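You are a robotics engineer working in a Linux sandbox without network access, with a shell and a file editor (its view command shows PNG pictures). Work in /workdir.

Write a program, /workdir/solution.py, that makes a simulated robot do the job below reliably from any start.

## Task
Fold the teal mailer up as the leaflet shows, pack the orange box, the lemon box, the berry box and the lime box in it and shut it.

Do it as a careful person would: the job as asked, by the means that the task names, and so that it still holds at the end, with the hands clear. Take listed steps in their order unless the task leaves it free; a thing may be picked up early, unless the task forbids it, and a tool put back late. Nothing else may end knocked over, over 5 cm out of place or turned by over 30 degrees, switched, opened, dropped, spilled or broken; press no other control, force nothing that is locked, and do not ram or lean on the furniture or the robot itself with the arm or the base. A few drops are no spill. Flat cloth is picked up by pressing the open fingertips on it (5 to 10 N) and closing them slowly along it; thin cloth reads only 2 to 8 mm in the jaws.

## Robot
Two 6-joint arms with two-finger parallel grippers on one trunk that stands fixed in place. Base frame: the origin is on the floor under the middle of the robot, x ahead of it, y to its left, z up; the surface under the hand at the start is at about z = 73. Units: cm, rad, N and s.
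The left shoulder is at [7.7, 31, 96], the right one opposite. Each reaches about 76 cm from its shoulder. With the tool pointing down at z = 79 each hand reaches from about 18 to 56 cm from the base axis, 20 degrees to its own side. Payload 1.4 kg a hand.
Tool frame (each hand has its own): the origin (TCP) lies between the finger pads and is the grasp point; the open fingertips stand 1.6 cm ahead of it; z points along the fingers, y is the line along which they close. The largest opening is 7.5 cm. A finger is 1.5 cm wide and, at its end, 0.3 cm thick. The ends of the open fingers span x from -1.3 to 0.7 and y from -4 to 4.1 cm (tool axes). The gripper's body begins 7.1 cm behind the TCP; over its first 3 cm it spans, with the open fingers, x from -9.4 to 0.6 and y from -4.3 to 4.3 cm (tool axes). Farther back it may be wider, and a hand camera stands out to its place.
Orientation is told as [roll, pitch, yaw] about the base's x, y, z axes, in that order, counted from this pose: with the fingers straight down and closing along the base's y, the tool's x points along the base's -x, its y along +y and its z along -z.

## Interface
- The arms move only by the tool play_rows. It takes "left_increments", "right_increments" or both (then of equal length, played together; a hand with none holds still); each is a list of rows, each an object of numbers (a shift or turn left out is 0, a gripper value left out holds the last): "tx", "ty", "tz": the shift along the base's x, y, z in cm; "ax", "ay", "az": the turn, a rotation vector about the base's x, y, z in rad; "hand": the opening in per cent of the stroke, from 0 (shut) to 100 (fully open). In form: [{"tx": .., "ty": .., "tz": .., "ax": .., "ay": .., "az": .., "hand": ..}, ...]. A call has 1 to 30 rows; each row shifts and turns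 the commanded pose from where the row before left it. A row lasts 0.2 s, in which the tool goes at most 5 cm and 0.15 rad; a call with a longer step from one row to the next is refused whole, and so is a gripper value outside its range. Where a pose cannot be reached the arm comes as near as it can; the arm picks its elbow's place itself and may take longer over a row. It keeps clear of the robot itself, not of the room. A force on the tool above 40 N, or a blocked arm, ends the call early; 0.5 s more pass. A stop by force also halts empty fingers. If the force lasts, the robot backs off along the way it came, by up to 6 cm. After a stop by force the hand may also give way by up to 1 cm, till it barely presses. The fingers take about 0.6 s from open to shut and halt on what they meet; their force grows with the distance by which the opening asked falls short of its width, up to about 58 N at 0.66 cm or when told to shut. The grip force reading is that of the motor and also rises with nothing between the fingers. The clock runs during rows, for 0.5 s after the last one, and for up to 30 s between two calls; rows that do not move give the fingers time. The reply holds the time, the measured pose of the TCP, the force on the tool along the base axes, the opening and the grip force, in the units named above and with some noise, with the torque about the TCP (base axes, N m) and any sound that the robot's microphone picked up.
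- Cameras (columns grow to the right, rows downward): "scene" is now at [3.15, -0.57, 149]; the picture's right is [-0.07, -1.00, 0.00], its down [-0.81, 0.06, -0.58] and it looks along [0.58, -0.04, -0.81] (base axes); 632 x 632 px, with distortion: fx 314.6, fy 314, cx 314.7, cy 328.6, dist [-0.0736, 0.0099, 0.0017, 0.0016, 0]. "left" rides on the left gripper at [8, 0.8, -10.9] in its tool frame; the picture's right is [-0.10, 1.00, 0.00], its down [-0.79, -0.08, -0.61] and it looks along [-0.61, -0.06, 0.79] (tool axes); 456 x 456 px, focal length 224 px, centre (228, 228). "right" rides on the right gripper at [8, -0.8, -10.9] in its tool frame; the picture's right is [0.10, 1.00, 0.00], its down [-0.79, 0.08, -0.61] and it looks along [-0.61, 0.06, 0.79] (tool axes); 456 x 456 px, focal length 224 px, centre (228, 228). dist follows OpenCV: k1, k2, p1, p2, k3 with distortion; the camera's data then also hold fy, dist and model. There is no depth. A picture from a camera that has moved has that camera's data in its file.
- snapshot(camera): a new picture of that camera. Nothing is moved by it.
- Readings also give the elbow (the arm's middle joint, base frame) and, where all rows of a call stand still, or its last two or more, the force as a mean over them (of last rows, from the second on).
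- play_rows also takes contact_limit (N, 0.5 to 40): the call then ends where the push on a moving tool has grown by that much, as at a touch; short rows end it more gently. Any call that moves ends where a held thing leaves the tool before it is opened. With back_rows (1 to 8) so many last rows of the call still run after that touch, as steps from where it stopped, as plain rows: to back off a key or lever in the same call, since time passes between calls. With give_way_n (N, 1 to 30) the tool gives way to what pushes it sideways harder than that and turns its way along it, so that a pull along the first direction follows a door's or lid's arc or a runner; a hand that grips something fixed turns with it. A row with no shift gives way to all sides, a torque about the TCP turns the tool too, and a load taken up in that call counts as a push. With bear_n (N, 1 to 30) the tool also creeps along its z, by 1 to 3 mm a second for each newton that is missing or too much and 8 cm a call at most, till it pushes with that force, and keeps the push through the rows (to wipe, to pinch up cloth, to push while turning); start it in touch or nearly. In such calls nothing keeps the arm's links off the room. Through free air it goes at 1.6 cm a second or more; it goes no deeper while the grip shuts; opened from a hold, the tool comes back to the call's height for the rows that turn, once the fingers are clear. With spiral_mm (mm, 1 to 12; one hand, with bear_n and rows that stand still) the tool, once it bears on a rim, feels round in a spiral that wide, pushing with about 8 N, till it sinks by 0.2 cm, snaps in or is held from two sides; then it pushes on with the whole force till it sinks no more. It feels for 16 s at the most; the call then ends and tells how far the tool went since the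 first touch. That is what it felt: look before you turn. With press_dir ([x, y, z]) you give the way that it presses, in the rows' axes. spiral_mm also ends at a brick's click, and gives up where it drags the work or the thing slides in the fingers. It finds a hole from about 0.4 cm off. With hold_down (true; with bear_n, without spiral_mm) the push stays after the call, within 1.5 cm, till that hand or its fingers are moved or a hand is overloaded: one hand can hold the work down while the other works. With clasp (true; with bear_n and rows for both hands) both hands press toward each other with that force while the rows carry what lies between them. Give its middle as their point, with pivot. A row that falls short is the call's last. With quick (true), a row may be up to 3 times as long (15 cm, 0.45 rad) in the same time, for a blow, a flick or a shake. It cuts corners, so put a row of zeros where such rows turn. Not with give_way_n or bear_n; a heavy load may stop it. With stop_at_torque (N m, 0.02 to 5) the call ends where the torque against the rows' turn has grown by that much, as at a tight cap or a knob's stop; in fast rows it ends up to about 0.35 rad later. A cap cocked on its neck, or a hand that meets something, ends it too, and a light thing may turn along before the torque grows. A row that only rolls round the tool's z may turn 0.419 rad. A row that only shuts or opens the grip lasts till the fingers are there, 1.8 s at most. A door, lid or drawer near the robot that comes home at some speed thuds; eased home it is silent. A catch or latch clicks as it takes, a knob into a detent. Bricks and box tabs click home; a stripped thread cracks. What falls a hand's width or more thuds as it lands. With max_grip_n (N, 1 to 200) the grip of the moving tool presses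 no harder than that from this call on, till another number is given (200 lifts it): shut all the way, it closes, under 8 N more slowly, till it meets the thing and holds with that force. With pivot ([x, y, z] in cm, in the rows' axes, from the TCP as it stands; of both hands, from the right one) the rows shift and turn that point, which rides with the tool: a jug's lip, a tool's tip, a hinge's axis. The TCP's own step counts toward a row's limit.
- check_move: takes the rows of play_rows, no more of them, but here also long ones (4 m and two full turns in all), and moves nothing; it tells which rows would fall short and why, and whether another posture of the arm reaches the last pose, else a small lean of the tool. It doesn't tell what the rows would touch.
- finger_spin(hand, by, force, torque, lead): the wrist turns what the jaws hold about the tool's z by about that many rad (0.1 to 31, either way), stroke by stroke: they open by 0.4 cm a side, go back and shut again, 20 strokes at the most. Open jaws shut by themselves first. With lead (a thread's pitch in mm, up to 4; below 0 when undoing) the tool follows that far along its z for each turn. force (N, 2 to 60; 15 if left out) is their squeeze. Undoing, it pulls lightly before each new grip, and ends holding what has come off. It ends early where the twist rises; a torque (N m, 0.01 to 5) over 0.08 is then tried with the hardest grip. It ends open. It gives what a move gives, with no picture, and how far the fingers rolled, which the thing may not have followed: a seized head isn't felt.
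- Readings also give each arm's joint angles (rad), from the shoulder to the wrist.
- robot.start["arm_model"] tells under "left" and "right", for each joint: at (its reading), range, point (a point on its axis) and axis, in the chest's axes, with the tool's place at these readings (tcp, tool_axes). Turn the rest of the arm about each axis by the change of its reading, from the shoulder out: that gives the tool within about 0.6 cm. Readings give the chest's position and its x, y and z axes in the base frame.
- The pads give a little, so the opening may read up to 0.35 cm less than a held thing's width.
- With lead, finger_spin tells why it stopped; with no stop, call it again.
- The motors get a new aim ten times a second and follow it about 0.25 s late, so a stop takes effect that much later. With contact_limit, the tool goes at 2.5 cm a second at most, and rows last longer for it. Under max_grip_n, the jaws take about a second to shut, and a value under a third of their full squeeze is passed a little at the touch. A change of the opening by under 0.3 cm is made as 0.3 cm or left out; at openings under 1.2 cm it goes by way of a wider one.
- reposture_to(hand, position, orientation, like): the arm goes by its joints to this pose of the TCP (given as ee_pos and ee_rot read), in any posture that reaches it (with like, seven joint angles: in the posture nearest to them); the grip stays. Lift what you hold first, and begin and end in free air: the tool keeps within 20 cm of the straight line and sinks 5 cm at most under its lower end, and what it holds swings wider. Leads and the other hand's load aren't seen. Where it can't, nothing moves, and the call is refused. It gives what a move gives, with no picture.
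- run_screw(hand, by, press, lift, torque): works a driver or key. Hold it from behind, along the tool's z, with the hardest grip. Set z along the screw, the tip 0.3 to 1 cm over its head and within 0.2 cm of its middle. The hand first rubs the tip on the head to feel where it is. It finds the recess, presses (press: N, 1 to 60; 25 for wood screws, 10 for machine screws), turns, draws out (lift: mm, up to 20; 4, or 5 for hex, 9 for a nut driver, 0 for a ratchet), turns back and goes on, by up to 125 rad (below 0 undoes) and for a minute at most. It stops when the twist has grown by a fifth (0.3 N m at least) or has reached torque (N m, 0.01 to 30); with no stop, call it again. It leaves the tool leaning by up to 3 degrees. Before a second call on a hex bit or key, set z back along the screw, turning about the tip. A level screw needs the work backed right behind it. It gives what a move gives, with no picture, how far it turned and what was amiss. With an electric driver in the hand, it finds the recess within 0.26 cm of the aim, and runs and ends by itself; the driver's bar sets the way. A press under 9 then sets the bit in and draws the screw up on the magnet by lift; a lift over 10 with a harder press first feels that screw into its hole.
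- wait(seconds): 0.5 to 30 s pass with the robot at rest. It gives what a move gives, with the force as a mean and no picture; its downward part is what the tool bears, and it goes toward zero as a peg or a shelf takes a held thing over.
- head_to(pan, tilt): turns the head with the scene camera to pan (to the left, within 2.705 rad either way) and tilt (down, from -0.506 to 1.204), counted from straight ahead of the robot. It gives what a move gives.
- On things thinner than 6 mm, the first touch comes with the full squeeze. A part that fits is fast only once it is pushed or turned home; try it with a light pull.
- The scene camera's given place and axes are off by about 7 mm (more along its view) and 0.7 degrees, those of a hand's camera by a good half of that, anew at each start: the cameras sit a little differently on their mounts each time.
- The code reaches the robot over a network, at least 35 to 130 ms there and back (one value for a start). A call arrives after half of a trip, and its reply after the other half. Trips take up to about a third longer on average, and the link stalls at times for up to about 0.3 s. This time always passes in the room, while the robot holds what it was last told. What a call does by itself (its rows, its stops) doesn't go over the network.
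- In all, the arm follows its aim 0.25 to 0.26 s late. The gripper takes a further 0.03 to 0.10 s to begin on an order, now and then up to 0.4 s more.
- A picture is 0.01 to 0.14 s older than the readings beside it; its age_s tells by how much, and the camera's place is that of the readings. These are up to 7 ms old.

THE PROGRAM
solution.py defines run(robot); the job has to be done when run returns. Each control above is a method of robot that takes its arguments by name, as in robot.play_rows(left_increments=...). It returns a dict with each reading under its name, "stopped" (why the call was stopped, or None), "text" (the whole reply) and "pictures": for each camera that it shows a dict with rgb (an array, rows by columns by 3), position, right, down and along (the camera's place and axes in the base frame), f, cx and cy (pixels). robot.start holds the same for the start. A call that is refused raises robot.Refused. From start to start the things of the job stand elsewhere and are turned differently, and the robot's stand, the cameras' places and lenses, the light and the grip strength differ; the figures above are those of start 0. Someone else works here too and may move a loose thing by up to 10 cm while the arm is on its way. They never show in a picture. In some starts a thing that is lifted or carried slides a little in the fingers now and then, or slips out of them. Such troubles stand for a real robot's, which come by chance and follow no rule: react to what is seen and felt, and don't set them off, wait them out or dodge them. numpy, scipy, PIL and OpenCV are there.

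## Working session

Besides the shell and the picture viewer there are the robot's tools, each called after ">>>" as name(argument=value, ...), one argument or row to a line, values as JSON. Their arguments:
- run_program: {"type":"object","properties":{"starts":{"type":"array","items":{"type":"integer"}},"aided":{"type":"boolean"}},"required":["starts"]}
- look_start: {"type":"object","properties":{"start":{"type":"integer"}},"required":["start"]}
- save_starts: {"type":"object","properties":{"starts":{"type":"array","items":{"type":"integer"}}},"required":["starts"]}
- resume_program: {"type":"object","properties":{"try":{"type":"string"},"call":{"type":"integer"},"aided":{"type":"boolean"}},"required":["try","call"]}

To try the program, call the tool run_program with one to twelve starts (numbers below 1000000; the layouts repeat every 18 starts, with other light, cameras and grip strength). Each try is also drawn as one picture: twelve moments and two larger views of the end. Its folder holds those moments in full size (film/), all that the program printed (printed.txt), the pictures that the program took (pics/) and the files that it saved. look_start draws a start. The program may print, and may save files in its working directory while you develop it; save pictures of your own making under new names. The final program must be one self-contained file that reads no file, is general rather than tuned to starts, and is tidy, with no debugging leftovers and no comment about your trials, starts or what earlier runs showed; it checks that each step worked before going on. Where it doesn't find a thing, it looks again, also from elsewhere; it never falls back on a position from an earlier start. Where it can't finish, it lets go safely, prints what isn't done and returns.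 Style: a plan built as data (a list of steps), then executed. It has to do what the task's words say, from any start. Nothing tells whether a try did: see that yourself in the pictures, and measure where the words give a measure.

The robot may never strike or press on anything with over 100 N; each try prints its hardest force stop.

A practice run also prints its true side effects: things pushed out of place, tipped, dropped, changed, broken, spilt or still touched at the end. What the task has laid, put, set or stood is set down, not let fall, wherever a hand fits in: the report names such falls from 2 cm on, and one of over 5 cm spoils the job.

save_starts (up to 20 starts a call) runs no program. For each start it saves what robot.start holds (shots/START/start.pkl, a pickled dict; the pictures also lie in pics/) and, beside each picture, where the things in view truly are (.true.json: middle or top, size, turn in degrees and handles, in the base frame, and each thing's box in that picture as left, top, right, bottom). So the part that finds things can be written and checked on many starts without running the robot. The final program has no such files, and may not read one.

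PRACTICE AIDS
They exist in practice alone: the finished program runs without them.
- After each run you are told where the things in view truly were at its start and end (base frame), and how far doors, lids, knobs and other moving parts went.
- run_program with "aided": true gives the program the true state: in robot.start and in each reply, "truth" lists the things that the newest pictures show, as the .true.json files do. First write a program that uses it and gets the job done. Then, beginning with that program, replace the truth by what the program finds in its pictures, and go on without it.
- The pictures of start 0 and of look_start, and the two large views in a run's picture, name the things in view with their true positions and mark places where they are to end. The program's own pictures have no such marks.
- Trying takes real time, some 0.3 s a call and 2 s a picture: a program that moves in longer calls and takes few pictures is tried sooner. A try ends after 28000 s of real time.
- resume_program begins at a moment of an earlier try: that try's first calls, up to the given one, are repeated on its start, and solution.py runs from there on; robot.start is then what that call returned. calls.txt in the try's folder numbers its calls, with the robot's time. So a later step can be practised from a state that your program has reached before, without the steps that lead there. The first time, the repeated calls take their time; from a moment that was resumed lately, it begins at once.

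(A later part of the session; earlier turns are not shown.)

```bash
cd /workdir && cat src/b_vision.py src/b_wstate.py src/d_watch.py src/d_cal.py
```

```text
# ---------------------------------------------------------------- pictures

class View:
    """A picture, with its camera's place and the colour measures that the searches use."""

    def __init__(self, camera, picture):
        self.camera, self.joints, self.rgb = camera, None, picture["rgb"]
        self.position = np.array(picture["position"], float)
        axes = np.array([picture["right"], picture["down"], picture["along"]], float).T
        self.axes = Rotation.from_matrix(axes).as_matrix()
        self.told = (self.position, self.axes)
        self.focal = np.array([picture["f"], picture.get("fy", picture["f"])], float)
        self.centre = np.array([picture["cx"], picture["cy"]], float)
        self.dist = np.array(picture.get("dist", np.zeros(5)), float)
        self.smooth = cv2.GaussianBlur(self.rgb.astype(np.float32), (0, 0), 0.7)
        red, green, blue = np.moveaxis(self.smooth + 4, 2, 0)
        self.cyan = np.minimum(np.log(green / red), np.log(blue / red))
        self.yellow = np.minimum(np.log(green / blue), np.log(red / blue))
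        self.contrast = blue - red

    def ride_on(self, arm):
        """Keep the camera's place in the tool's frame, with the angles that the joints had."""
        tcp, tool = arm.chain.pose(arm.joints)
        self.told = ((self.position - tcp) @ tool, tool.T @ self.axes)
        self.joints = arm.joints - BACKLASH * arm.lead / FRICTION

    def project(self, points):
        local = (np.asarray(points, float) - self.position) @ self.axes
        depth = np.maximum(local[..., 2], 1e-3)
        x, y = np.clip(local[..., 0] / depth, -1.5, 1.5), np.clip(local[..., 1] / depth, -1.5, 1.5)
        k1, k2, p1, p2, k3 = self.dist
        r2 = x * x + y * y
        gain = 1 + r2 * (k1 + r2 * (k2 + r2 * k3))
        bent = np.stack([x * gain + 2 * p1 * x * y + p2 * (r2 + 2 * x * x),
                         y * gain + p1 * (r2 + 2 * y * y) + 2 * p2 * x * y], -1)
        return bent * self.focal + self.centre

    def sample(self, image, pixels, outside=0.0):
        return map_coordinates(image, [pixels[..., 1], pixels[..., 0]], order=1, cval=outside)

    def from_above(self, image, xs, ys, z):
        """The image as it would look on the level plane z, rows along xs and columns along ys."""
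        grid = np.stack(np.broadcast_arrays(xs[:, None], ys[None, :], z), -1)
        pixels = self.project(grid).astype(np.float32)
        return cv2.remap(image, pixels[..., 0], pixels[..., 1], cv2.INTER_LINEAR)

    def cover(self, mailer):
        """The pixels that a mailer would take up."""
        mask = np.zeros(self.cyan.shape, np.uint8)
        for outline in mailer.outlines().values():
            if ((outline - self.position) @ self.axes[:, 2]).min() > 1:
                cv2.fillPoly(mask, [np.round(self.project(outline) * 16).astype(np.int32)], 1, shift=4)
        return mask


TEAL, WOOD = 0.33, 0.28         # least cyan of the mailer, least yellow of the table


def find_blank(view):
    """The flat blank's rough place in a scene picture, and the share of it that shows as teal."""
    cell, reach = 0.5, 26
    xs, ys = np.arange(-10, 95, cell), np.arange(-60, 60, cell)
    teal = view.from_above((view.cyan > TEAL).astype(np.float32), xs, ys, TABLE_Z)
    wood = view.from_above((view.yellow > WOOD).astype(np.float32), xs, ys, TABLE_Z)
    size = int(2 * reach / cell) + 1
    best = (-np.inf, None)
    for yaw in range(-180, 180, 4):
        shape = np.zeros((size, size), np.uint8)
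        for outline in Mailer({"x": reach, "y": reach, "yaw": yaw}).outlines().values():
            cv2.fillPoly(shape, [np.round(outline[:, 1::-1] / cell).astype(np.int32)], 1)
        rim = cv2.dilate(shape, np.ones((9, 9))) - shape
        score = (cv2.matchTemplate(teal - wood, shape.astype(np.float32), cv2.TM_CCORR)
                 - cv2.matchTemplate(teal, rim.astype(np.float32), cv2.TM_CCORR)) / shape.sum()
        i, j = np.unravel_index(score.argmax(), score.shape)
        if score[i, j] > best[0]:
            best = (score[i, j], Mailer({"x": xs[i] + reach, "y": ys[j] + reach, "yaw": float(yaw)}))
    return best[1], best[0]


def _edge_points(spacing=0.45):
    """For each panel, points along its outline and the outward direction there."""
    result = {}
    for name, (_, _, _, outline) in PANELS.items():
        points, outward = [], []
        for a, b in zip(outline, np.roll(outline, -1, 0)):
            length = np.linalg.norm(b - a)
            if length > 0.9:
                for t in np.linspace(0.35 / length, 1 - 0.35 / length, int(length / spacing)):
                    points.append(a + t * (b - a))
                    outward.append(np.cross(b - a, UP) / length)
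        result[name] = (np.array(points), np.array(outward))
    return result


EDGES = _edge_points()


class Edges:
    """Points of the mailer's outline, each matched to a place in one picture."""

    def __init__(self, view, mailer, reach):
        self.view = view
        frames, cover = mailer.frames(), view.cover(mailer)
        self.matches = {}
        steps = np.arange(-reach - 2.5, reach + 2.6, 0.5)
        for name, (flat, outward) in EDGES.items():
            rot, shift = frames[name]
            points = flat @ rot.T + shift
            pixels = view.project(points)
            along = view.project(points + 0.05 * np.cross(UP, outward) @ rot.T) - pixels
            normal = unit(along[:, ::-1] * [1, -1] + 1e-9)
            normal *= np.sign(((view.project(points + 0.05 * outward @ rot.T) - pixels) * normal).sum(1))[:, None]
            face = np.sign(((view.project(points + 0.05 * rot[:, 2]) - pixels) * normal).sum(1))
            flat = flat + face[:, None] * UP * CARD / 2
            pixels = view.project(flat @ rot.T + shift)
            free = sum(view.sample(cover, pixels + k * normal, 1) for k in (2.5, 4.0)) == 0
            line = pixels[:, None] + steps[:, None] * normal[:, None]
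            cyan, yellow, contrast = (view.sample(image, line) for image in (view.cyan, view.yellow, view.contrast))
            drop = contrast[:, 4:-6] - contrast[:, 6:-4]
            peak = (drop >= contrast[:, 3:-7] - contrast[:, 5:-5]) & (drop > contrast[:, 5:-5] - contrast[:, 7:-3])
            found = peak & (cyan[:, :-10] > TEAL) & (yellow[:, 10:] > WOOD) & (drop > 0.2 * (contrast[:, :-10] - contrast[:, 10:]))
            pick = np.where(found, np.abs(steps[5:-5]), np.inf).argmin(1)
            keep = free & found.any(1) & ((points - view.position) @ view.axes[:, 2] > 3)
            if keep.any():
                window = np.take_along_axis(contrast, pick[:, None] + np.arange(1, 10), 1)
                weight = np.maximum(-np.diff(window, axis=1), 0) ** 2 + 1e-9
                offset = steps[pick + 5] + weight @ np.arange(-1.75, 1.8, 0.5) / weight.sum(1)
                self.matches[name] = (flat[keep], (pixels + offset[:, None] * normal)[keep], normal[keep])

    def misses(self, frames):
        """Distances (px) of the matched places from the outline."""
        if not self.matches:
            return np.zeros(0)
        points = np.vstack([flat @ frames[name][0].T + frames[name][1] for name, (flat, _, _) in self.matches.items()])
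        pixels, normals = (np.vstack([match[k] for match in self.matches.values()]) for k in (1, 2))
        return ((self.view.project(points) - pixels) * normals).sum(1)


def soften(misses, scale):
    """Residuals whose squares sum to a Cauchy loss."""
    return np.sign(misses) * np.sqrt(np.log1p((misses / scale) ** 2))


def fit_outline(views, unpack, x, spreads, reaches, extra=lambda x: []):
    """Fit parameters x (about zero, with these spreads) to the mailer's outline in the pictures.

    unpack(x) places the views' cameras and returns the mailer for each view. Gives x and each view's misses.
    """
    def misses(x):
        mailers = unpack(x)
        frames = {id(mailer): mailer.frames() for mailer in set(mailers)}
        return [e.misses(frames[id(mailer)]) for e, mailer in zip(edges, mailers)]

    def residuals(x):
        return np.concatenate([0.6 * soften(miss, max(0.6, reach / 5)) for miss in misses(x)] + [x / spreads, extra(x)])

    for reach in reaches:
        edges = [Edges(view, mailer, reach) for view, mailer in zip(views, unpack(x))]
        x = least_squares(residuals, x, x_scale=spreads, max_nfev=6).x
    return x, misses(x)


# ---------------------------------------------------------------- the mailer's state from pictures

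def _borders(spacing=0.7):
    """Points along all cut edges and creases: panel's number, flat place, direction, and whether on the panel's crease."""
    def on_crease(point, name):
        _, hinge, axis, outline = PANELS[name]
        return np.linalg.norm(np.cross(point - hinge, axis)) < 0.01 and cv2.pointPolygonTest(
            np.float32(outline[:, :2]), tuple(point[:2]), True) > -0.02

    rows = []
    for number, (name, (parent, _, _, outline)) in enumerate(PANELS.items()):
        for a, b in zip(outline, np.roll(outline, -1, 0)):
            count = int(np.linalg.norm(b - a) / spacing + 0.3)
            for point in a + np.outer((np.arange(count) + 0.5) / max(count, 1), b - a):
                if not any(on_crease(point, child) for child in PANELS if PANELS[child][0] == name):
                    rows.append((number, point, (b - a) / count, bool(parent) and on_crease(point, name)))
    return map(np.array, zip(*rows))


def _panel_map(cell=0.05):
    """The number of the panel at each place of the flat blank."""
    numbers = np.full((int(50 / cell),) * 2, -1, np.int16)
    for number, (*_, outline) in enumerate(PANELS.values()):
        cv2.fillPoly(numbers, [np.round((outline[:, 1::-1] + 25) / cell).astype(np.int32)], number)
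    return lambda places: numbers[tuple(np.clip((np.moveaxis(places, -1, 0) + 25) / cell + 0.5, 0, len(numbers) - 1).astype(int))]


OWNER, BORDER, ALONG, IS_CREASE = _borders()
PANEL_AT = _panel_map()
CORNERS = np.vstack([outline for *_, outline in PANELS.values()])
CORNER_OWNER = np.repeat(np.arange(len(PANELS)), [len(outline) for *_, outline in PANELS.values()])
CORNER_SPLITS = np.flatnonzero(np.diff(CORNER_OWNER)) + 1


class Evidence:
    """What one picture tells about the mailer: where it is teal, and where the teal ends or changes its shade."""

    def __init__(self, view):
        self.view = view
        core, near = np.uint8(view.cyan > TEAL), np.ones((5, 5))
        low, high = cv2.erode(view.contrast, near), cv2.dilate(view.contrast, near)
        teal = np.where(cv2.erode(core, near), 1, cv2.dilate(core, near) * (view.contrast - low) / (high - low + 1e-3))
        light = view.smooth.max(2)
        hand = (light < 0.55 * np.median(light[view.yellow > WOOD])) & (view.yellow < 0.6 * WOOD) & (view.cyan < 0.2)
        known = 1 - cv2.dilate(np.float32(hand), np.ones((3, 3)))
        self.area = np.float32(known * (2 * teal - 1))
        inside = cv2.erode(np.float32(core), np.ones((3, 3)))
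        shade = np.log(cv2.GaussianBlur(view.smooth[..., 1:].mean(2), (0, 0), 0.6) + 4)
        slopes = [gain * cv2.Sobel(image, cv2.CV_32F, *axis, ksize=1) / 2
                  for image, gain in ((cv2.GaussianBlur(np.float32(teal), (0, 0), 0.7), 2.5 * known), (shade, 20 * inside)) for axis in ((1, 0), (0, 1))]
        self.slopes, self.known = np.dstack(slopes), known

    def score(self, corners, points, along, weights, rots, shifts, flat, nudge):
        view, mask = self.view, np.zeros(self.area.shape, np.uint8)
        for outline in np.split(np.round((view.project(corners) + nudge) * 16).astype(np.int32), CORNER_SPLITS):
            cv2.fillPoly(mask, [outline], 1, shift=4)
        eye = np.einsum("kij,ki->kj", rots, view.position - shifts)[:, None]
        crossing = (flat[..., 2] * eye[..., 2] < 0) & (np.abs(flat[..., 2]) > 0.1)
        panel, index = np.nonzero(crossing)
        near, far = flat[crossing], eye[panel, 0]
        hits = near[:, :2] + (near[:, 2] / (near[:, 2] - far[:, 2]))[:, None] * (far - near)[:, :2]
        weights = weights.copy()
        weights[index[PANEL_AT(hits) == panel]] = 0
        pixels = view.project(points)
        across = (view.project(points + along) - pixels)[:, ::-1] * [1, -1]
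        length = np.linalg.norm(across, axis=1) + 1e-6
        place = np.float32(pixels + nudge)[None]
        slopes, known = (cv2.remap(image, place, None, cv2.INTER_LINEAR)[0] for image in (self.slopes, self.known))
        steep = np.abs((slopes.reshape(-1, 2, 2) * across[:, None]).sum(2)).max(1) / length
        area = cv2.mean(self.area, mask)[0] * cv2.countNonZero(mask)
        return 0.3 * area + (weights * length * (steep / (0.6 + steep) * 1.6 - 0.35 * known)).sum()


def likeness(evidence, mailer, nudges):
    """How well the pictures, each shifted by some pixels, show a mailer in this state."""
    rots, shifts = map(np.array, zip(*mailer.frames().values()))
    points = np.einsum("nij,nj->ni", rots[OWNER], BORDER) + shifts[OWNER]
    along = np.einsum("nij,nj->ni", rots[OWNER], ALONG)
    corners = np.einsum("nij,nj->ni", rots[CORNER_OWNER], CORNERS) + shifts[CORNER_OWNER]
    bends = np.abs([mailer.values.get(name, 0) for name in PANELS])
    weights = np.where(IS_CREASE, np.clip(bends[OWNER] / 30 - 0.5, 0, 1), 1.0)
    flat = (points - shifts[:, None]) @ rots
    sunk = np.maximum(TABLE_Z - corners[:, 2], 0).sum()
    return sum(e.score(corners, points, along, weights, rots, shifts, flat, nudge) for e, nudge in zip(evidence, nudges)) - 20 * sunk


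def climb(score, x, lines):
    """Move x to the best of each line's offsets in turn; gives x and its score."""
    best = score(x)
    for offsets in lines:
        scores = [score(x + offset) for offset in offsets]
        if max(scores) > best:
            x, best = x + offsets[np.argmax(scores)], max(scores)
    return x, best


def fit_mailer(views, before, expected):
    """The mailer's state in the pictures; the values named in `expected` have been worked on and may be anything."""
    evidence, guess = [Evidence(view) for view in views], before.but(expected)
    keys = [*PLACE, *list(PANELS)[1:]]
    axis = dict(zip(keys + [0, 1, 2, 3], np.eye(len(keys) + 4)))
    spreads = np.array([10, 10, 30] + [12 if key in expected else 5 for key in keys[3:]] + [1.5] * 4)

    def score(x):
        nudges = [np.zeros(2), *x[-4:].reshape(2, 2)]
        return likeness(evidence, guess.moved(keys, x), nudges) - 3 * np.log1p((x / spreads) ** 2).sum() - (x[-4:] ** 2).sum()

    def lines(directions, step, count):
        return [np.outer(step * np.r_[-count:0, 1:count + 1], direction) for direction in directions]

    places = [0.15 * axis["x"], 0.15 * axis["y"], 0.6 * axis["yaw"]]
    creases = {key: axis[key] + axis.get(key.replace("inner", "rim"), 0) * key.endswith("inner") for key in keys[3:] if "rim" not in key}
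    creases = {key: direction / (2.5 if key in ("back", "lid") or "inner" in key else 1) for key, direction in creases.items()}
    counter = [axis[a] - axis[b] for a, b in (("back", "lid"), ("lid", "tuck"), ("left outer", "left rim"), ("right outer", "right rim"))]
    worked = [direction for key, direction in creases.items() if key in expected]
    starts = [np.zeros(len(axis)), np.array([before[key] - guess[key] for key in keys] + [0] * 4)][:1 + bool(expected)]
    rough = lines(places, 10, 7) + lines(places, 3, 3) + lines(worked, 6, 20) + lines(places, 1.5, 2) + lines(worked, 2.5, 3)
    x, _ = max((climb(score, x, rough) for x in starts), key=lambda fit: fit[1])
    fine = [*places, *(0.4 * axis[k] for k in range(4))]
    for step, count in ((4, 6), (2, 2), (0.8, 2)):
        x, _ = climb(score, x, lines(fine, step / 3, 2) + lines([*creases.values(), *counter], step, count))
    return guess.moved(keys, climb(score, x, lines(fine, 0.15, 2))[0])


# ---------------------------------------------------------------- keeping track of things

CENTRE = np.array([0.0, 6.0, 0.15])     # middle of the flat blank's upper face
SURVEY = [((0, 0, 17), (-90, 0, 0, 0)), ((10, 0, 12), (30, 20, 0, 0)), ((6, -2, 11), (-120, 0, 25, 180))]
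FREE_GRIP = 30


class Watcher:
    """Knows where the mailer, the boxes and the table are, and where the hands wait."""

    def __init__(self, robot):
        self.rig = Rig(robot)
        self.mailer = self.table = self.scene = None
        self.boxes, self.sightings, self.touching = {}, [], set()

    def wait_at(self, poses):
        poses = {side: [pose] for side, pose in poses.items() if self.rig.arms[side].goal.rows_to(pose, 1) > 1
                 or self.rig.arms[side].opening < STROKE - 0.5}
        if poses:
            self.rig.move_both(poses, max_grip_n=FREE_GRIP)

    def rest(self, *sides):
        """Take hands out of the scene camera's view of the table."""
        self.wait_at({side: Pose([27, -41 * SIDES[side], 99], tool_axes(-135 * SIDES[side]), opening=STROKE, pace=None)
                      for side in sides})

    def lookout(self, side):
        """The pose from which a hand's camera sees the mailer end on."""
        return Stance(self.table.places["upright"], side, -15, 35).at([20, -3, 16], opening=STROKE, pace=None)

    def look_out(self, *sides):
        self.wait_at({side: self.lookout(side) for side in sides})

    def survey(self):
        """Look at the flat blank from all round, and calibrate the arms and cameras on it."""
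        rig = self.rig
        rig.take(rig.robot.head_to(pan=0, tilt=1.0))
        self.rest(*SIDES)
        self.scene = rig.look("scene")
        self.mailer, share = find_blank(self.scene)
        if share < 0.5:
            raise Trouble("the flat mailer does not show")
        x, y, _ = self.mailer.place(CENTRE)
        middle, views = Mailer({"x": np.clip(x - 6, 35, 41), "y": np.clip(y, -8, 8), "yaw": -90}), [self.scene]
        for side, arm in rig.arms.items():
            poses = [Stance(middle, side, *stance).at(point, opening=STROKE, pace=None) for point, stance in SURVEY]
            for pose in poses + ([self.lookout(side)] if self.table else []):
                if arm.solve(pose) is not None:
                    rig.move(side, pose)
                    views.append(rig.look(side))
            self.rest(side)
        self.confirm()
        self.mailer, _ = calibrate(rig, self.sightings + [[self.mailer, *views]])
        self.sightings.append([self.mailer, *views])
        self.boxes = find_boxes(self.scene)
        self.table = self.table or Table(self.scene, self.mailer, self.boxes)

    def confirm(self):
        """Make sure that the mailer still lies where it was last seen."""
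        teal = cv2.erode(np.uint8(self.scene.cyan > TEAL), np.ones((3, 3))) & self.scene.cover(self.mailer)
        if (teal & (self.rig.look("scene").yellow > WOOD)).sum() > 0.02 * teal.sum():
            raise Trouble("the mailer has moved")

    def see(self, expected):
        """Find the mailer anew, knowing which creases have been worked on and what they should have come to."""
        self.look_out(*SIDES)
        views = [self.rig.look(camera) for camera in ("scene", *SIDES)]
        self.scene, self.mailer = views[0], fit_mailer(views, self.mailer, expected)


FINGERTIPS = np.array([[0.5, -4.03, 1.6], [0.5, 4.03, 1.6]])      # open, tool frame


def fingertip_misses(views):
    """Where the open fingertips show in one hand's pictures, as a function of its camera's mount error."""
    view = copy.copy(views[0])
    bright = np.max([other.smooth.max(2) for other in views], 0)
    position, axes = view.position, view.axes = view.told
    found = []
    for tip in FINGERTIPS:
        column, row = view.project(tip).astype(int)
        patch = cv2.resize(bright[row - 20:row + 40, column - 30:column + 30], None, fx=4, fy=4)
        dark = np.percentile(patch, 3)
        mask = patch < dark + 0.4 * (np.percentile(patch[:120], 50) - dark)
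        _, labels, stats, _ = cv2.connectedComponentsWithStats(mask.astype(np.uint8))
        rows, columns = np.nonzero(labels == 1 + stats[1:, cv2.CC_STAT_AREA].argmax())
        top = np.array([columns[rows < rows.min() + 8].mean(), rows.min()])
        found.append((top + 0.5) / 4 - 0.5 + [column - 30, row - 20])

    def misses(mount):
        view.position, view.axes = position + mount[:3], turn(mount[3:]) @ axes
        return (view.project(FINGERTIPS) - found).ravel()

    return misses


def calibrate(rig, sightings):
    """Fit the arms' and cameras' errors to pictures of the flat blank; gives the blank's last place.

    Each sighting is a list of the blank's rough place and the views of it there.
    """
    arms, views = list(rig.arms.values()), [view for _, *views in sightings for view in views]
    tips = [fingertip_misses([view for view in views if view.camera == arm.side]) for arm in arms]
    per_arm = np.r_[[0.02] * 6, 0.8, 0.5, 0.4, 0.012, 0.012, [0.3] * 3, [0.006] * 3]
    spreads = np.r_[[0.6] * 3, [0.01] * 3, per_arm, per_arm, [3.0, 3.0, 5.0] * len(sightings)]

    def unpack(x):
        rig.errors = x[:40]
        for arm, errors in zip(arms, x[6:40].reshape(2, -1)):
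            arm.true, arm.mount = arm.chain.adjusted(errors[:6], errors[6:9], errors[9:11]), errors[11:]
        for view in views:
            rig.place_camera(view)
        return [moved for (mailer, *seen), shift in zip(sightings, x[40:].reshape(-1, 3))
                for moved in [mailer.moved(PLACE, shift)] * len(seen)]

    def fingertips(_):
        return np.concatenate([4 * soften(misses(arm.mount), 1.5) for arm, misses in zip(arms, tips)])

    reaches = [8, 4, 2.5, 2] if rig.errors.any() else [24, 14, 8, 4, 2.5, 2]
    x, misses = fit_outline(views, unpack, np.r_[rig.errors, np.zeros(len(spreads) - 40)], spreads, reaches, fingertips)
    return unpack(x)[-1], misses
```

```bash
cd /workdir && cat src/b_xboxes.py src/f_pack.py src/g_plan.py
```

```text
# ---------------------------------------------------------------- the boxes and the table

BOX = np.array([8.2, 3.15, 1.8])
LABEL = np.array([7.3, 2.4])
BOXES = ("orange", "lemon", "berry", "lime")
COLOURS = {"wood": (0, 0), "white": (-0.12, 0.46), "teal": (-0.7, 0.45),       # log of red and blue to green, less the wood's
           "orange": (0.42, -0.5), "lemon": (0.03, -0.7), "berry": (0.42, 0.7), "lime": (-0.42, -0.35)}

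Box = namedtuple("Box", "bottom axes")          # middle of the underside; x along its length


def colour_maps(view):
    """For each known colour, how likely each pixel is to show it."""
    logs = np.log(view.smooth + 4)
    chroma = logs[..., ::2] - logs[..., 1:2]
    chroma -= np.median(chroma[(view.yellow > WOOD) & (view.smooth.max(2) < 250)], 0)
    distances = np.array([((chroma - np.float32(colour)) ** 2).sum(2) for colour in COLOURS.values()])
    weights = np.exp((distances.min(0) - distances) / 0.06)
    return dict(zip(COLOURS, weights / weights.sum(0)))


def rectangle(size, z, count=12):
    """Points along a level rectangle's border."""
    t = np.linspace(-0.5, 0.5, count)
    ends = np.full(count, 0.5)
    points = np.vstack([np.c_[t, ends], np.c_[t, -ends], np.c_[ends, t][1::2], np.c_[-ends, t][1::2]])
    return np.c_[points * size, np.full(len(points), z)]


def box_score(view, maps, name, box, blur):
    """How well a picture shows the box's label and colour at this place: about 1 for a clear view."""
    def share(colour, points):
        return view.sample(maps[colour], view.project(points @ box.axes.T + box.bottom)).mean()

    eye = (view.position - box.bottom) @ box.axes
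    label = share("white", rectangle(LABEL - blur, BOX[2])) - share("white", rectangle(LABEL + blur, BOX[2]))
    walls = np.vstack([rectangle(BOX[:2], z) for z in (0.3, 0.9, 1.5)])
    facing = ((np.abs(walls[:, :2]) > BOX[:2] / 2 - 0.01) & (np.sign(walls[:, :2]) * eye[:2] > BOX[:2] / 2)).any(1)
    painted = np.vstack([walls[facing], rectangle((LABEL + BOX[:2]) / 2, BOX[2])])
    return (label + share(name, painted) - share(name, rectangle(BOX[:2] + 3.5, BOX[2] / 2))) / 1.5


def fit_box(view, maps, name, placed, spans):
    """The best of the boxes placed(x) for parameters x within their spans, and its score."""
    x, pixel = np.zeros(len(spans)), np.linalg.norm(placed(np.zeros(len(spans))).bottom - view.position) / view.focal[0]
    for zoom in (1, 0.5, 0.2, 0.08):
        for k, span in enumerate(spans):
            tries = x + np.outer(np.linspace(-zoom, zoom, 9), span * np.eye(len(spans))[k])
            scores = [box_score(view, maps, name, placed(t), max(0.8 * zoom, 2 * pixel, 0.25)) for t in tries]
            x = tries[np.argmax(scores)]
    return placed(x), max(scores)


def fit_lying(view, maps, name, box, reach):
    return fit_box(view, maps, name, lambda x: Box(box.bottom + box.axes @ [x[1], x[0], 0], about(UP, x[2]) @ box.axes),
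                   [reach, reach, 10])


def find_boxes(view):
    """The boxes that a picture shows lying on the table."""
    maps, cell = colour_maps(view), 0.35
    xs, ys = np.arange(15, 85, cell), np.arange(-62, 62, cell)
    flat = {colour: view.from_above(maps[colour], xs, ys, TABLE_Z + BOX[2]) for colour in ("white", *BOXES)}
    grid = np.stack(np.meshgrid(*[np.arange(-20, 21) * cell] * 2, indexing="ij"), -1)
    best = {name: (0.0, None) for name in BOXES}
    for yaw in range(0, 180, 10):
        beyond = (np.abs(grid @ about(UP, yaw)[:2, :2]) - LABEL / 2).max(2)
        inside, rim, around = (np.float32(zone / zone.sum()) for zone in (
            beyond < -0.1, (beyond > 0) & (beyond < 0.9), (beyond > 1.8) & (beyond < 2.8)))
        label = np.maximum(cv2.filter2D(flat["white"], -1, inside - rim), 0.05)
        for name in BOXES:
            score = label * cv2.filter2D(flat[name], -1, rim - around)
            i, j = np.unravel_index(score.argmax(), score.shape)
            if score[i, j] > best[name][0]:
                best[name] = (score[i, j], Box(np.array([xs[i], ys[j], TABLE_Z]), about(UP, yaw)))
    fits = {name: fit_lying(view, maps, name, box, 0.6) for name, (_, box) in best.items() if box}
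    return {name: box for name, (box, score) in fits.items() if score > BOX_SHOWS}


BOX_SHOWS = 0.3


class Table:
    """A map of the free table top round the blank, and the places chosen on it to work at."""

    CELL = 0.5
    XS, YS = np.arange(10, 90, CELL), np.arange(-60, 60, CELL)

    def __init__(self, view, mailer, boxes):
        wood = view.from_above(np.float32(view.yellow > WOOD), self.XS, self.YS, TABLE_Z) > 0.5
        light = view.from_above(view.smooth[..., 1], self.XS, self.YS, TABLE_Z)
        seam = cv2.morphologyEx(light, cv2.MORPH_CLOSE, np.ones((1, 7))) > 1.3 * light
        seam = cv2.morphologyEx(np.uint8(seam), cv2.MORPH_OPEN, np.ones((9, 1)))
        things = self.cover([*mailer.outlines().values(), *map(footprint, boxes.values())], 1.5)
        top = cv2.morphologyEx(np.uint8(wood & (seam == 0) | things), cv2.MORPH_OPEN, np.ones((3, 3)))
        _, parts = cv2.connectedComponents(top, connectivity=4)
        self.top = parts == np.bincount(parts[things]).argmax()
        bare = self.top & ~things
        front = np.percentile(self.XS[bare[:, np.abs(self.YS) < 25].argmax(0)], 25)
        band = (self.XS > front + 3) & (self.XS < front + 30)
        left = np.median(self.YS[::-1][self.top[band, ::-1].argmax(1)])
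        self.top &= (self.XS[:, None] >= front) & (self.YS <= left)
        y = np.clip(left - 37, -5, 2)
        ahead = self.top[self.XS > front + 15][:, np.abs(self.YS - y) < 9]
        back = front + 15 + self.CELL * np.percentile(ahead.argmin(0), 20)
        first = np.clip(min(back - 25.5, max(35.5, front + 12.5)), 31, 43)
        self.edges = (front, back, left)
        self.places = {name: Mailer({"x": x, "y": y, "yaw": -90.0})
                       for name, x in (("first", first), ("flat", min(first, 35.5)), ("upright", 41.5))}

    def has_room(self, pose):
        """Whether a hand in this pose keeps away from the things at the table's ends."""
        return all(-41 < (pose.tip + pose.axes @ part)[1] < self.edges[2] + 12 for part in ([9, 0, -13], [-9, 0, -10], [-4, 0, -20]))

    def cover(self, polygons, margin):
        """The cells within a margin of these polygons."""
        mask = np.zeros((len(self.XS), len(self.YS)), np.uint8)
        for polygon in polygons:
            cells = (np.asarray(polygon)[:, :2] - [self.XS[0], self.YS[0]]) / self.CELL
            cv2.fillPoly(mask, [np.round(cells[:, ::-1]).astype(np.int32)], 1)
        return cv2.distanceTransform(1 - mask, cv2.DIST_L2, 3) * self.CELL <= margin


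def footprint(box, margin=(0, 0)):
    corners = np.array([[1, 1, 0], [1, -1, 0], [-1, -1, 0], [-1, 1, 0]]) * np.r_[BOX[:2] / 2 + margin, 0]
    return corners @ box.axes.T + box.bottom


# ---------------------------------------------------------------- packing

PITCH = 37          # of a hand that sets a box into the mailer
CARRY = 2.8         # height at which a box travels over the table


def area(mailer, us, vs):
    return mailer.place([(us[0], vs[0], 0), (us[1], vs[0], 0), (us[1], vs[1], 0), (us[0], vs[1], 0)])


class Packer(Folder):
    """Moves the boxes: out of the way while the mailer is folded, then into it."""

    def __init__(self, robot):
        super().__init__(robot)
        self.packed, self.carrying = {}, None

    def busy_cells(self):
        """The part of the table that the mailer and the hands working on it still need."""
        first, flat, upright = self.table.places.values()
        mailer, polygons = self.mailer, [area(upright, (-25.5, 25.5), (-5, 6)), area(upright, (-19, 19), (-11, 11))]
        if mailer["right outer"] > 45:
            return self.table.cover([area(mailer, (-15, 15), (-20, 10))], 0)
        if mailer["back"] < 45:
            polygons += [area(place, (-21, 21), (-11, 25)) for place in (first, flat)] + [area(flat, (0, 25.5), (8, 26))]
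        way = [mailer]
        while mailer["back"] < 45 and offset(way[-1], first) > 0.1:
            goal = next_stop(way[-1], first)
            steps = [goal["x"] - way[-1]["x"], goal["y"] - way[-1]["y"], goal["yaw"] - way[-1]["yaw"]]
            way += [way[-1].moved(PLACE, np.multiply(steps, share)) for share in (0.25, 0.5, 0.75, 1)]
        return self.table.cover(polygons, 0) | self.table.cover([o for stop in way for o in stop.outlines().values()], 2)

    def grips(self, box, pitches):
        """The (side, box seen from the camera's end, pitch) by which a hand can take a box, best first."""
        sides = sorted(SIDES, key=lambda side: SIDES[side] * box.bottom[1])
        for pitch, side, half in itertools.product(pitches, sides, (0, 180)):
            turned = Box(box.bottom, box.axes @ about(UP, half))
            pose = box_grip(*turned, pitch)
            if self.rig.arms[side].reaches([pose, pose.shifted(7 * UP)]) and self.table.has_room(pose):
                yield side, turned, pitch

    def in_the_way(self):
        busy = self.busy_cells()
        return [name for name, box in self.boxes.items() if name not in self.packed
                and ((self.table.cover([footprint(box)], 0) & busy).any() or not any(self.grips(box, [PITCH])))]

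    def parking(self, name):
        """A grip on a box and a free spot that it can be set down at, from which it can be packed later."""
        box, middle = self.boxes[name], self.table.places["upright"]["y"]
        others = [footprint(other, (1, 2.5)) for key, other in self.boxes.items() if key != name and key not in self.packed]
        free = self.table.top & ~self.busy_cells() & ~self.table.cover(others, 0)
        spots = [Box(np.array([x, middle + sign * u, TABLE_Z]), about(UP, 180))
                 for x in np.arange(38, 60, 1.0) for u in np.arange(22, 37, 1.0) for sign in (-1, 1)]
        spots = [spot for spot in spots if free[self.table.cover([footprint(spot, (0.5, 0.5))], 0)].all()]
        spots.sort(key=lambda spot: spot.bottom[0] + abs(spot.bottom[1]) - 40 * (spot.bottom[1] * box.bottom[1] > 0))
        grips = list(self.grips(box, (PITCH, 24, 12, 0)))
        for spot in spots:
            if any(self.grips(spot, [PITCH])):
                for (side, taken, pitch), half in itertools.product(grips, (0, 180)):
                    pose = box_grip(spot.bottom, spot.axes @ about(UP, half), pitch)
                    if self.rig.arms[side].reaches([pose, pose.shifted(7 * UP)]) and self.table.has_room(pose):
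                        return (side, taken, pitch), Box(spot.bottom, spot.axes @ about(UP, half))
        raise Trouble(f"there is no room for the {name} box")

    def find_boxes(self):
        self.rest(*SIDES)
        self.boxes = find_boxes(self.rig.look("scene"))

    def take(self, name, side, box, pitch):
        """Look at a box from close by, grip it and lift it."""
        rig = self.rig
        rig.move(side, box_grip(*box, pitch).shifted(7 * UP, opening=STROKE, pace=None))
        view = rig.look(side)
        box, score = fit_lying(view, colour_maps(view), name, box, 1.6)
        if score < BOX_SHOWS:
            raise Trouble(f"the {name} box is not where it was")
        grip = box_grip(*box, pitch)
        rig.move(side, grip.shifted(2.5 * UP, opening=5.6))
        rig.settle(side)
        rig.move(side, grip.shifted(0, pace=1.0))
        rig.settle(side)
        rig.move(side, *[grip.shifted(0, opening=0)] * 6, max_grip_n=15)
        if abs(rig.arms[side].opening - BOX[1] + 0.1) > 0.4:
            raise Trouble(f"the {name} box is not in the jaws")
        self.carrying = side
        rig.move(side, grip.shifted(CARRY * UP), holding=True)

    def release(self, side, pose, opening, *way):
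        self.rig.move(side, *[pose.shifted(0, opening=opening)] * 3, *way)
        self.carrying = None

    def park(self, name):
        (side, box, pitch), spot = self.parking(name)
        self.take(name, side, box, pitch)
        arm, put = self.rig.arms[side], box_grip(*spot, pitch)
        first, last = arm.goal, put.shifted(CARRY * UP)
        self.rig.move(side, *level_way(arm, first, last), holding=True)
        self.rig.settle(side)
        self.rig.move(side, put.shifted(0, -UP, pace=0.6), holding=True)
        self.release(side, put, 5, put.shifted(7 * UP))

    def clear(self):
        """Park one of the boxes that are in the way."""
        self.park(self.in_the_way()[0])

    def berth(self):
        """For the next box: its place along the mailer, the place where it comes down, its tilt and its drop."""
        taken = sorted(self.packed.values())
        if len(taken) < 2:
            sign = 1 if taken and taken[0] < 0 else -1
            return 5.35 * sign, 4.6 * sign, 13 * sign, 0
        low, high = max(zip(taken, taken[1:]), key=lambda pair: pair[1] - pair[0])
        if len(taken) == 2:
            return low + BOX[1] + 0.05, low + BOX[1] + 1.2, 0, 1.0
        return (low + high) / 2, (low + high) / 2, 0, 1.0

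    def pack(self, name):
        rig, mailer = self.rig, self.mailer
        side, box, pitch = next(self.grips(self.boxes[name], [PITCH]))
        self.take(name, side, box, pitch)
        u, entry, tilt, drop = self.berth()
        axes = mailer.axes @ about([0, 1, 0], -tilt) @ about(UP, -90)
        edge = np.sign(tilt) * BOX[1] / 2

        def over(u, v, height, pace=2.0):
            return box_grip(mailer.place([u - edge, v + 0.3, CARD + height]) + edge * axes[:, 1], axes, pitch).shifted(0, pace=pace)

        arm, sign = rig.arms[side], SIDES[side]
        rig.move(side, *level_way(arm, arm.goal, over(19 * sign, -1.5, CARRY)), over(14 * sign, -1.5, 6.2),
                 over(entry, -1, 6.2, 3), holding=True)
        rig.look(side)
        rig.move(side, over(entry, 0, 5.5), over(entry, 0, 2.3), holding=True)
        rig.settle(side)
        rig.move(side, over(entry, 0, 1, 0.5), over(u, 0, 1, 0.4), holding=True)
        rig.settle(side)
        rig.move(side, over(u, 0, drop, 0.4), holding=True)
        self.release(side, over(u, 0, drop), 3.7, over(u - tilt / 28, 0, drop + 2.5, 1), over(u - tilt / 28, -2, drop + 7))
        self.packed[name] = u
        rig.look(side)


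def offset(mailer, place):
    """How far a mailer is from a place, counting three degrees as a centimetre."""
    return max(abs(mailer["x"] - place["x"]), abs(mailer["y"] - place["y"]), abs(wrap(mailer["yaw"] - place["yaw"])) / 3)


def level_way(arm, first, last):
    """Poses between two at about one height, turning the way round that the arm's joints allow."""
    start, end = arm.wanted, arm.reach(last)
    poses = [arm.pose_at(start + share * (end - start)) for share in np.linspace(0, 1, 7)[1:]]
    for pose, share in zip(poses, np.linspace(0, 1, 7)[1:]):
        heading = [np.degrees(np.arctan2(p.axes[1, 1], p.axes[0, 1])) for p in (first, pose, last)]
        ends = [Pose(p.tip, about(UP, heading[1] - yaw) @ p.axes) for p, yaw in ((first, heading[0]), (last, heading[2]))]
        level = ends[0].toward(ends[1], share)
        pose.tip, pose.axes, pose.pace = level.tip, level.axes, 3.0
    return poses


# ---------------------------------------------------------------- the plan

class Job(Packer):
    def let_go(self):
        """Set down what is carried, open the jaws and take the hands away."""
        for side in sorted(SIDES, key=lambda side: side != self.carrying):
            arm = self.rig.arms[side]
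            arm.forget_aim()
            pose = arm.pose
            opening = min(arm.opening + 1.5, STROKE) if arm.opening > 0.05 else 0
            if pose.tip[2] < TABLE_Z + 15 or side in self.touching:
                self.rig.move(side, *[pose.shifted(0, opening=opening)] * 3, pose.shifted(0.5 * UP).backed(8))
        self.touching.clear()
        self.carrying = None

    def look_again(self, expected):
        if expected is not None:
            self.see(expected)

    def look_at_all(self, expected):
        self.find_boxes()


Step = namedtuple("Step", "title action done expected needs tries", defaults=({}, (), 3))


def within(limits):
    """A test that creases stand between angles."""
    return lambda job: all(low <= job.mailer[name] <= high for name, (low, high) in limits.items())


def survey(count):
    return Step("survey the table", (Job.survey,), lambda job: len(job.sightings) >= count, None)


def slide(place, slack=1.2):
    return Step("slide the mailer to its place", (Job.slide, place),
                lambda job: offset(job.mailer, job.table.places[place]) < slack, {}, (CLEAR,), 14)


def fold(title, action, limits, expected, needs=(), tries=3):
    return Step(title, action, within(limits), expected, needs, tries)


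CLEAR = Step("move the boxes aside", (Job.clear,), lambda job: not job.in_the_way(), "boxes", (), 8)
WALLS = tuple(fold(f"set the {wall} wall upright", (Job.right_wall, wall), {wall: (82, 100)}, {wall: 86})
              for wall in ("front", "back"))


def ears(side):
    names = [f"{side} {wall} ear" for wall in ("front", "back")]
    return fold(f"fold the {side} ears in", (Job.crease_ears, side), {name: (EAR_STANDS, 120) for name in names},
                {name: 88 for name in names} | {"front": 85, "back": 85}, (slide("upright", 2), *WALLS))


def side_wall(side):
    inner, rim, outer, wing = (f"{side} {part}" for part in ("inner", "rim", "outer", "wing"))
    flat_wing = fold(f"flatten the {wing}", (Job.flatten_wing, side), {wing: (-30, 12)}, {wing: 3, "back": 85})
    lift = Step(f"lift the {side} side's edge", (Job.lift_edge, [side], inner, (13.5 * SIDES[side], -0.3), 90 - 90 * SIDES[side], 5.08, 32, 39),
                lambda job: job.mailer[inner] + job.mailer[rim] + 2 * job.mailer[outer] > 11, {inner: 8, rim: 8}, (), 8)
    return Step(f"roll the {side} side over and latch it", (Job.latch_side, side),
                lambda job: job.mailer[outer] > 85 and job.mailer[rim] + job.mailer[inner] > 170,
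                {outer: 90, rim: 90, inner: 90}, (slide("upright"), flat_wing, *WALLS, lift))


PLAN = [
    survey(1),
    slide("first"),
    survey(2),
    CLEAR,
    fold("lift the front wall's edge", (Job.lift_edge, ["right"], "front", (3, -HALF_V), -90, 5.0),
         {"front": (13, 100)}, {"front": 18}, (slide("first", 2),), 8),
    fold("lift the right wing's edge", (Job.lift_edge, ["right", "left"], "right wing", (LID_U, 15.8), 0, 4.12),
         {"right wing": (11, 100)}, {"right wing": 18}, (slide("flat", 2),), 8),
    fold("raise the back wall", (Job.raise_back,), {"back": (52, 100)}, {"back": 85, "lid": 0, "right wing": 18}),
    fold("crease the back wall", (Job.crease_back,), {"back": (80, 100)}, {"back": 85, "lid": 0}),
    slide("upright"),
    fold("crease the front wall", (Job.crease_front,), {"front": (78, 100)}, {"front": 85}, (slide("upright", 2),)),
    ears("right"),
    ears("left"),
    side_wall("right"),
    side_wall("left"),
    *(Step(f"pack the {name} box", (Job.pack, name), lambda job, name=name: name in job.packed, "all",
           (slide("upright", 2), CLEAR)) for name in BOXES),
    fold("crease the wings", (Job.crease_wings,), {f"{side} wing": (50, 100) for side in SIDES},
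         {"left wing": 61, "right wing": 61, "lid": 0}, (slide("upright"),)),
    fold("crease the tuck flap", (Job.crease_tuck,), {"tuck": (42, 100)}, {"tuck": 52, "lid": -5}, (slide("upright"),)),
    fold("lower the lid", (Job.lower_lid,), {"lid": (40, 95)}, {"lid": 50, "left wing": 88, "right wing": 88}, (slide("upright"),)),
    fold("lead the tuck flap in", (Job.tuck_in,), {"lid": (62, 95), "tuck": (85, 115)}, {"lid": 66, "tuck": 103}),
    fold("press the lid shut", (Job.press_lid,), {"lid": (87, 95)}, {"lid": 91, "tuck": 88}),
]


def carry_out(job, step):
    """Do a step, and what it needs, until it is seen to be done."""
    for attempt in itertools.count():
        if step.done(job):
            return
        if attempt == step.tries:
            raise Trouble(f"could not {step.title}")
        for need in step.needs:
            carry_out(job, need)
        action, *arguments = step.action
        more = {}
        try:
            more = action(job, *arguments) or {}
        except (Trouble, job.rig.robot.Refused) as trouble:
            print(f"{step.title}: {trouble}")
            job.let_go()
        if step.expected == "all" or isinstance(step.expected, dict):
            job.see(step.expected | more if isinstance(step.expected, dict) else {})
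        if step.expected in ("all", "boxes"):
            job.find_boxes()


def run(robot):
    job = Job(robot)
    for number, step in enumerate(PLAN):
        try:
            carry_out(job, step)
        except (Trouble, robot.Refused) as trouble:
            print(f"Stopped: {trouble}. Not done: {'; '.join(step.title for step in PLAN[number:])}.")
            break
    job.rest(*SIDES)
```

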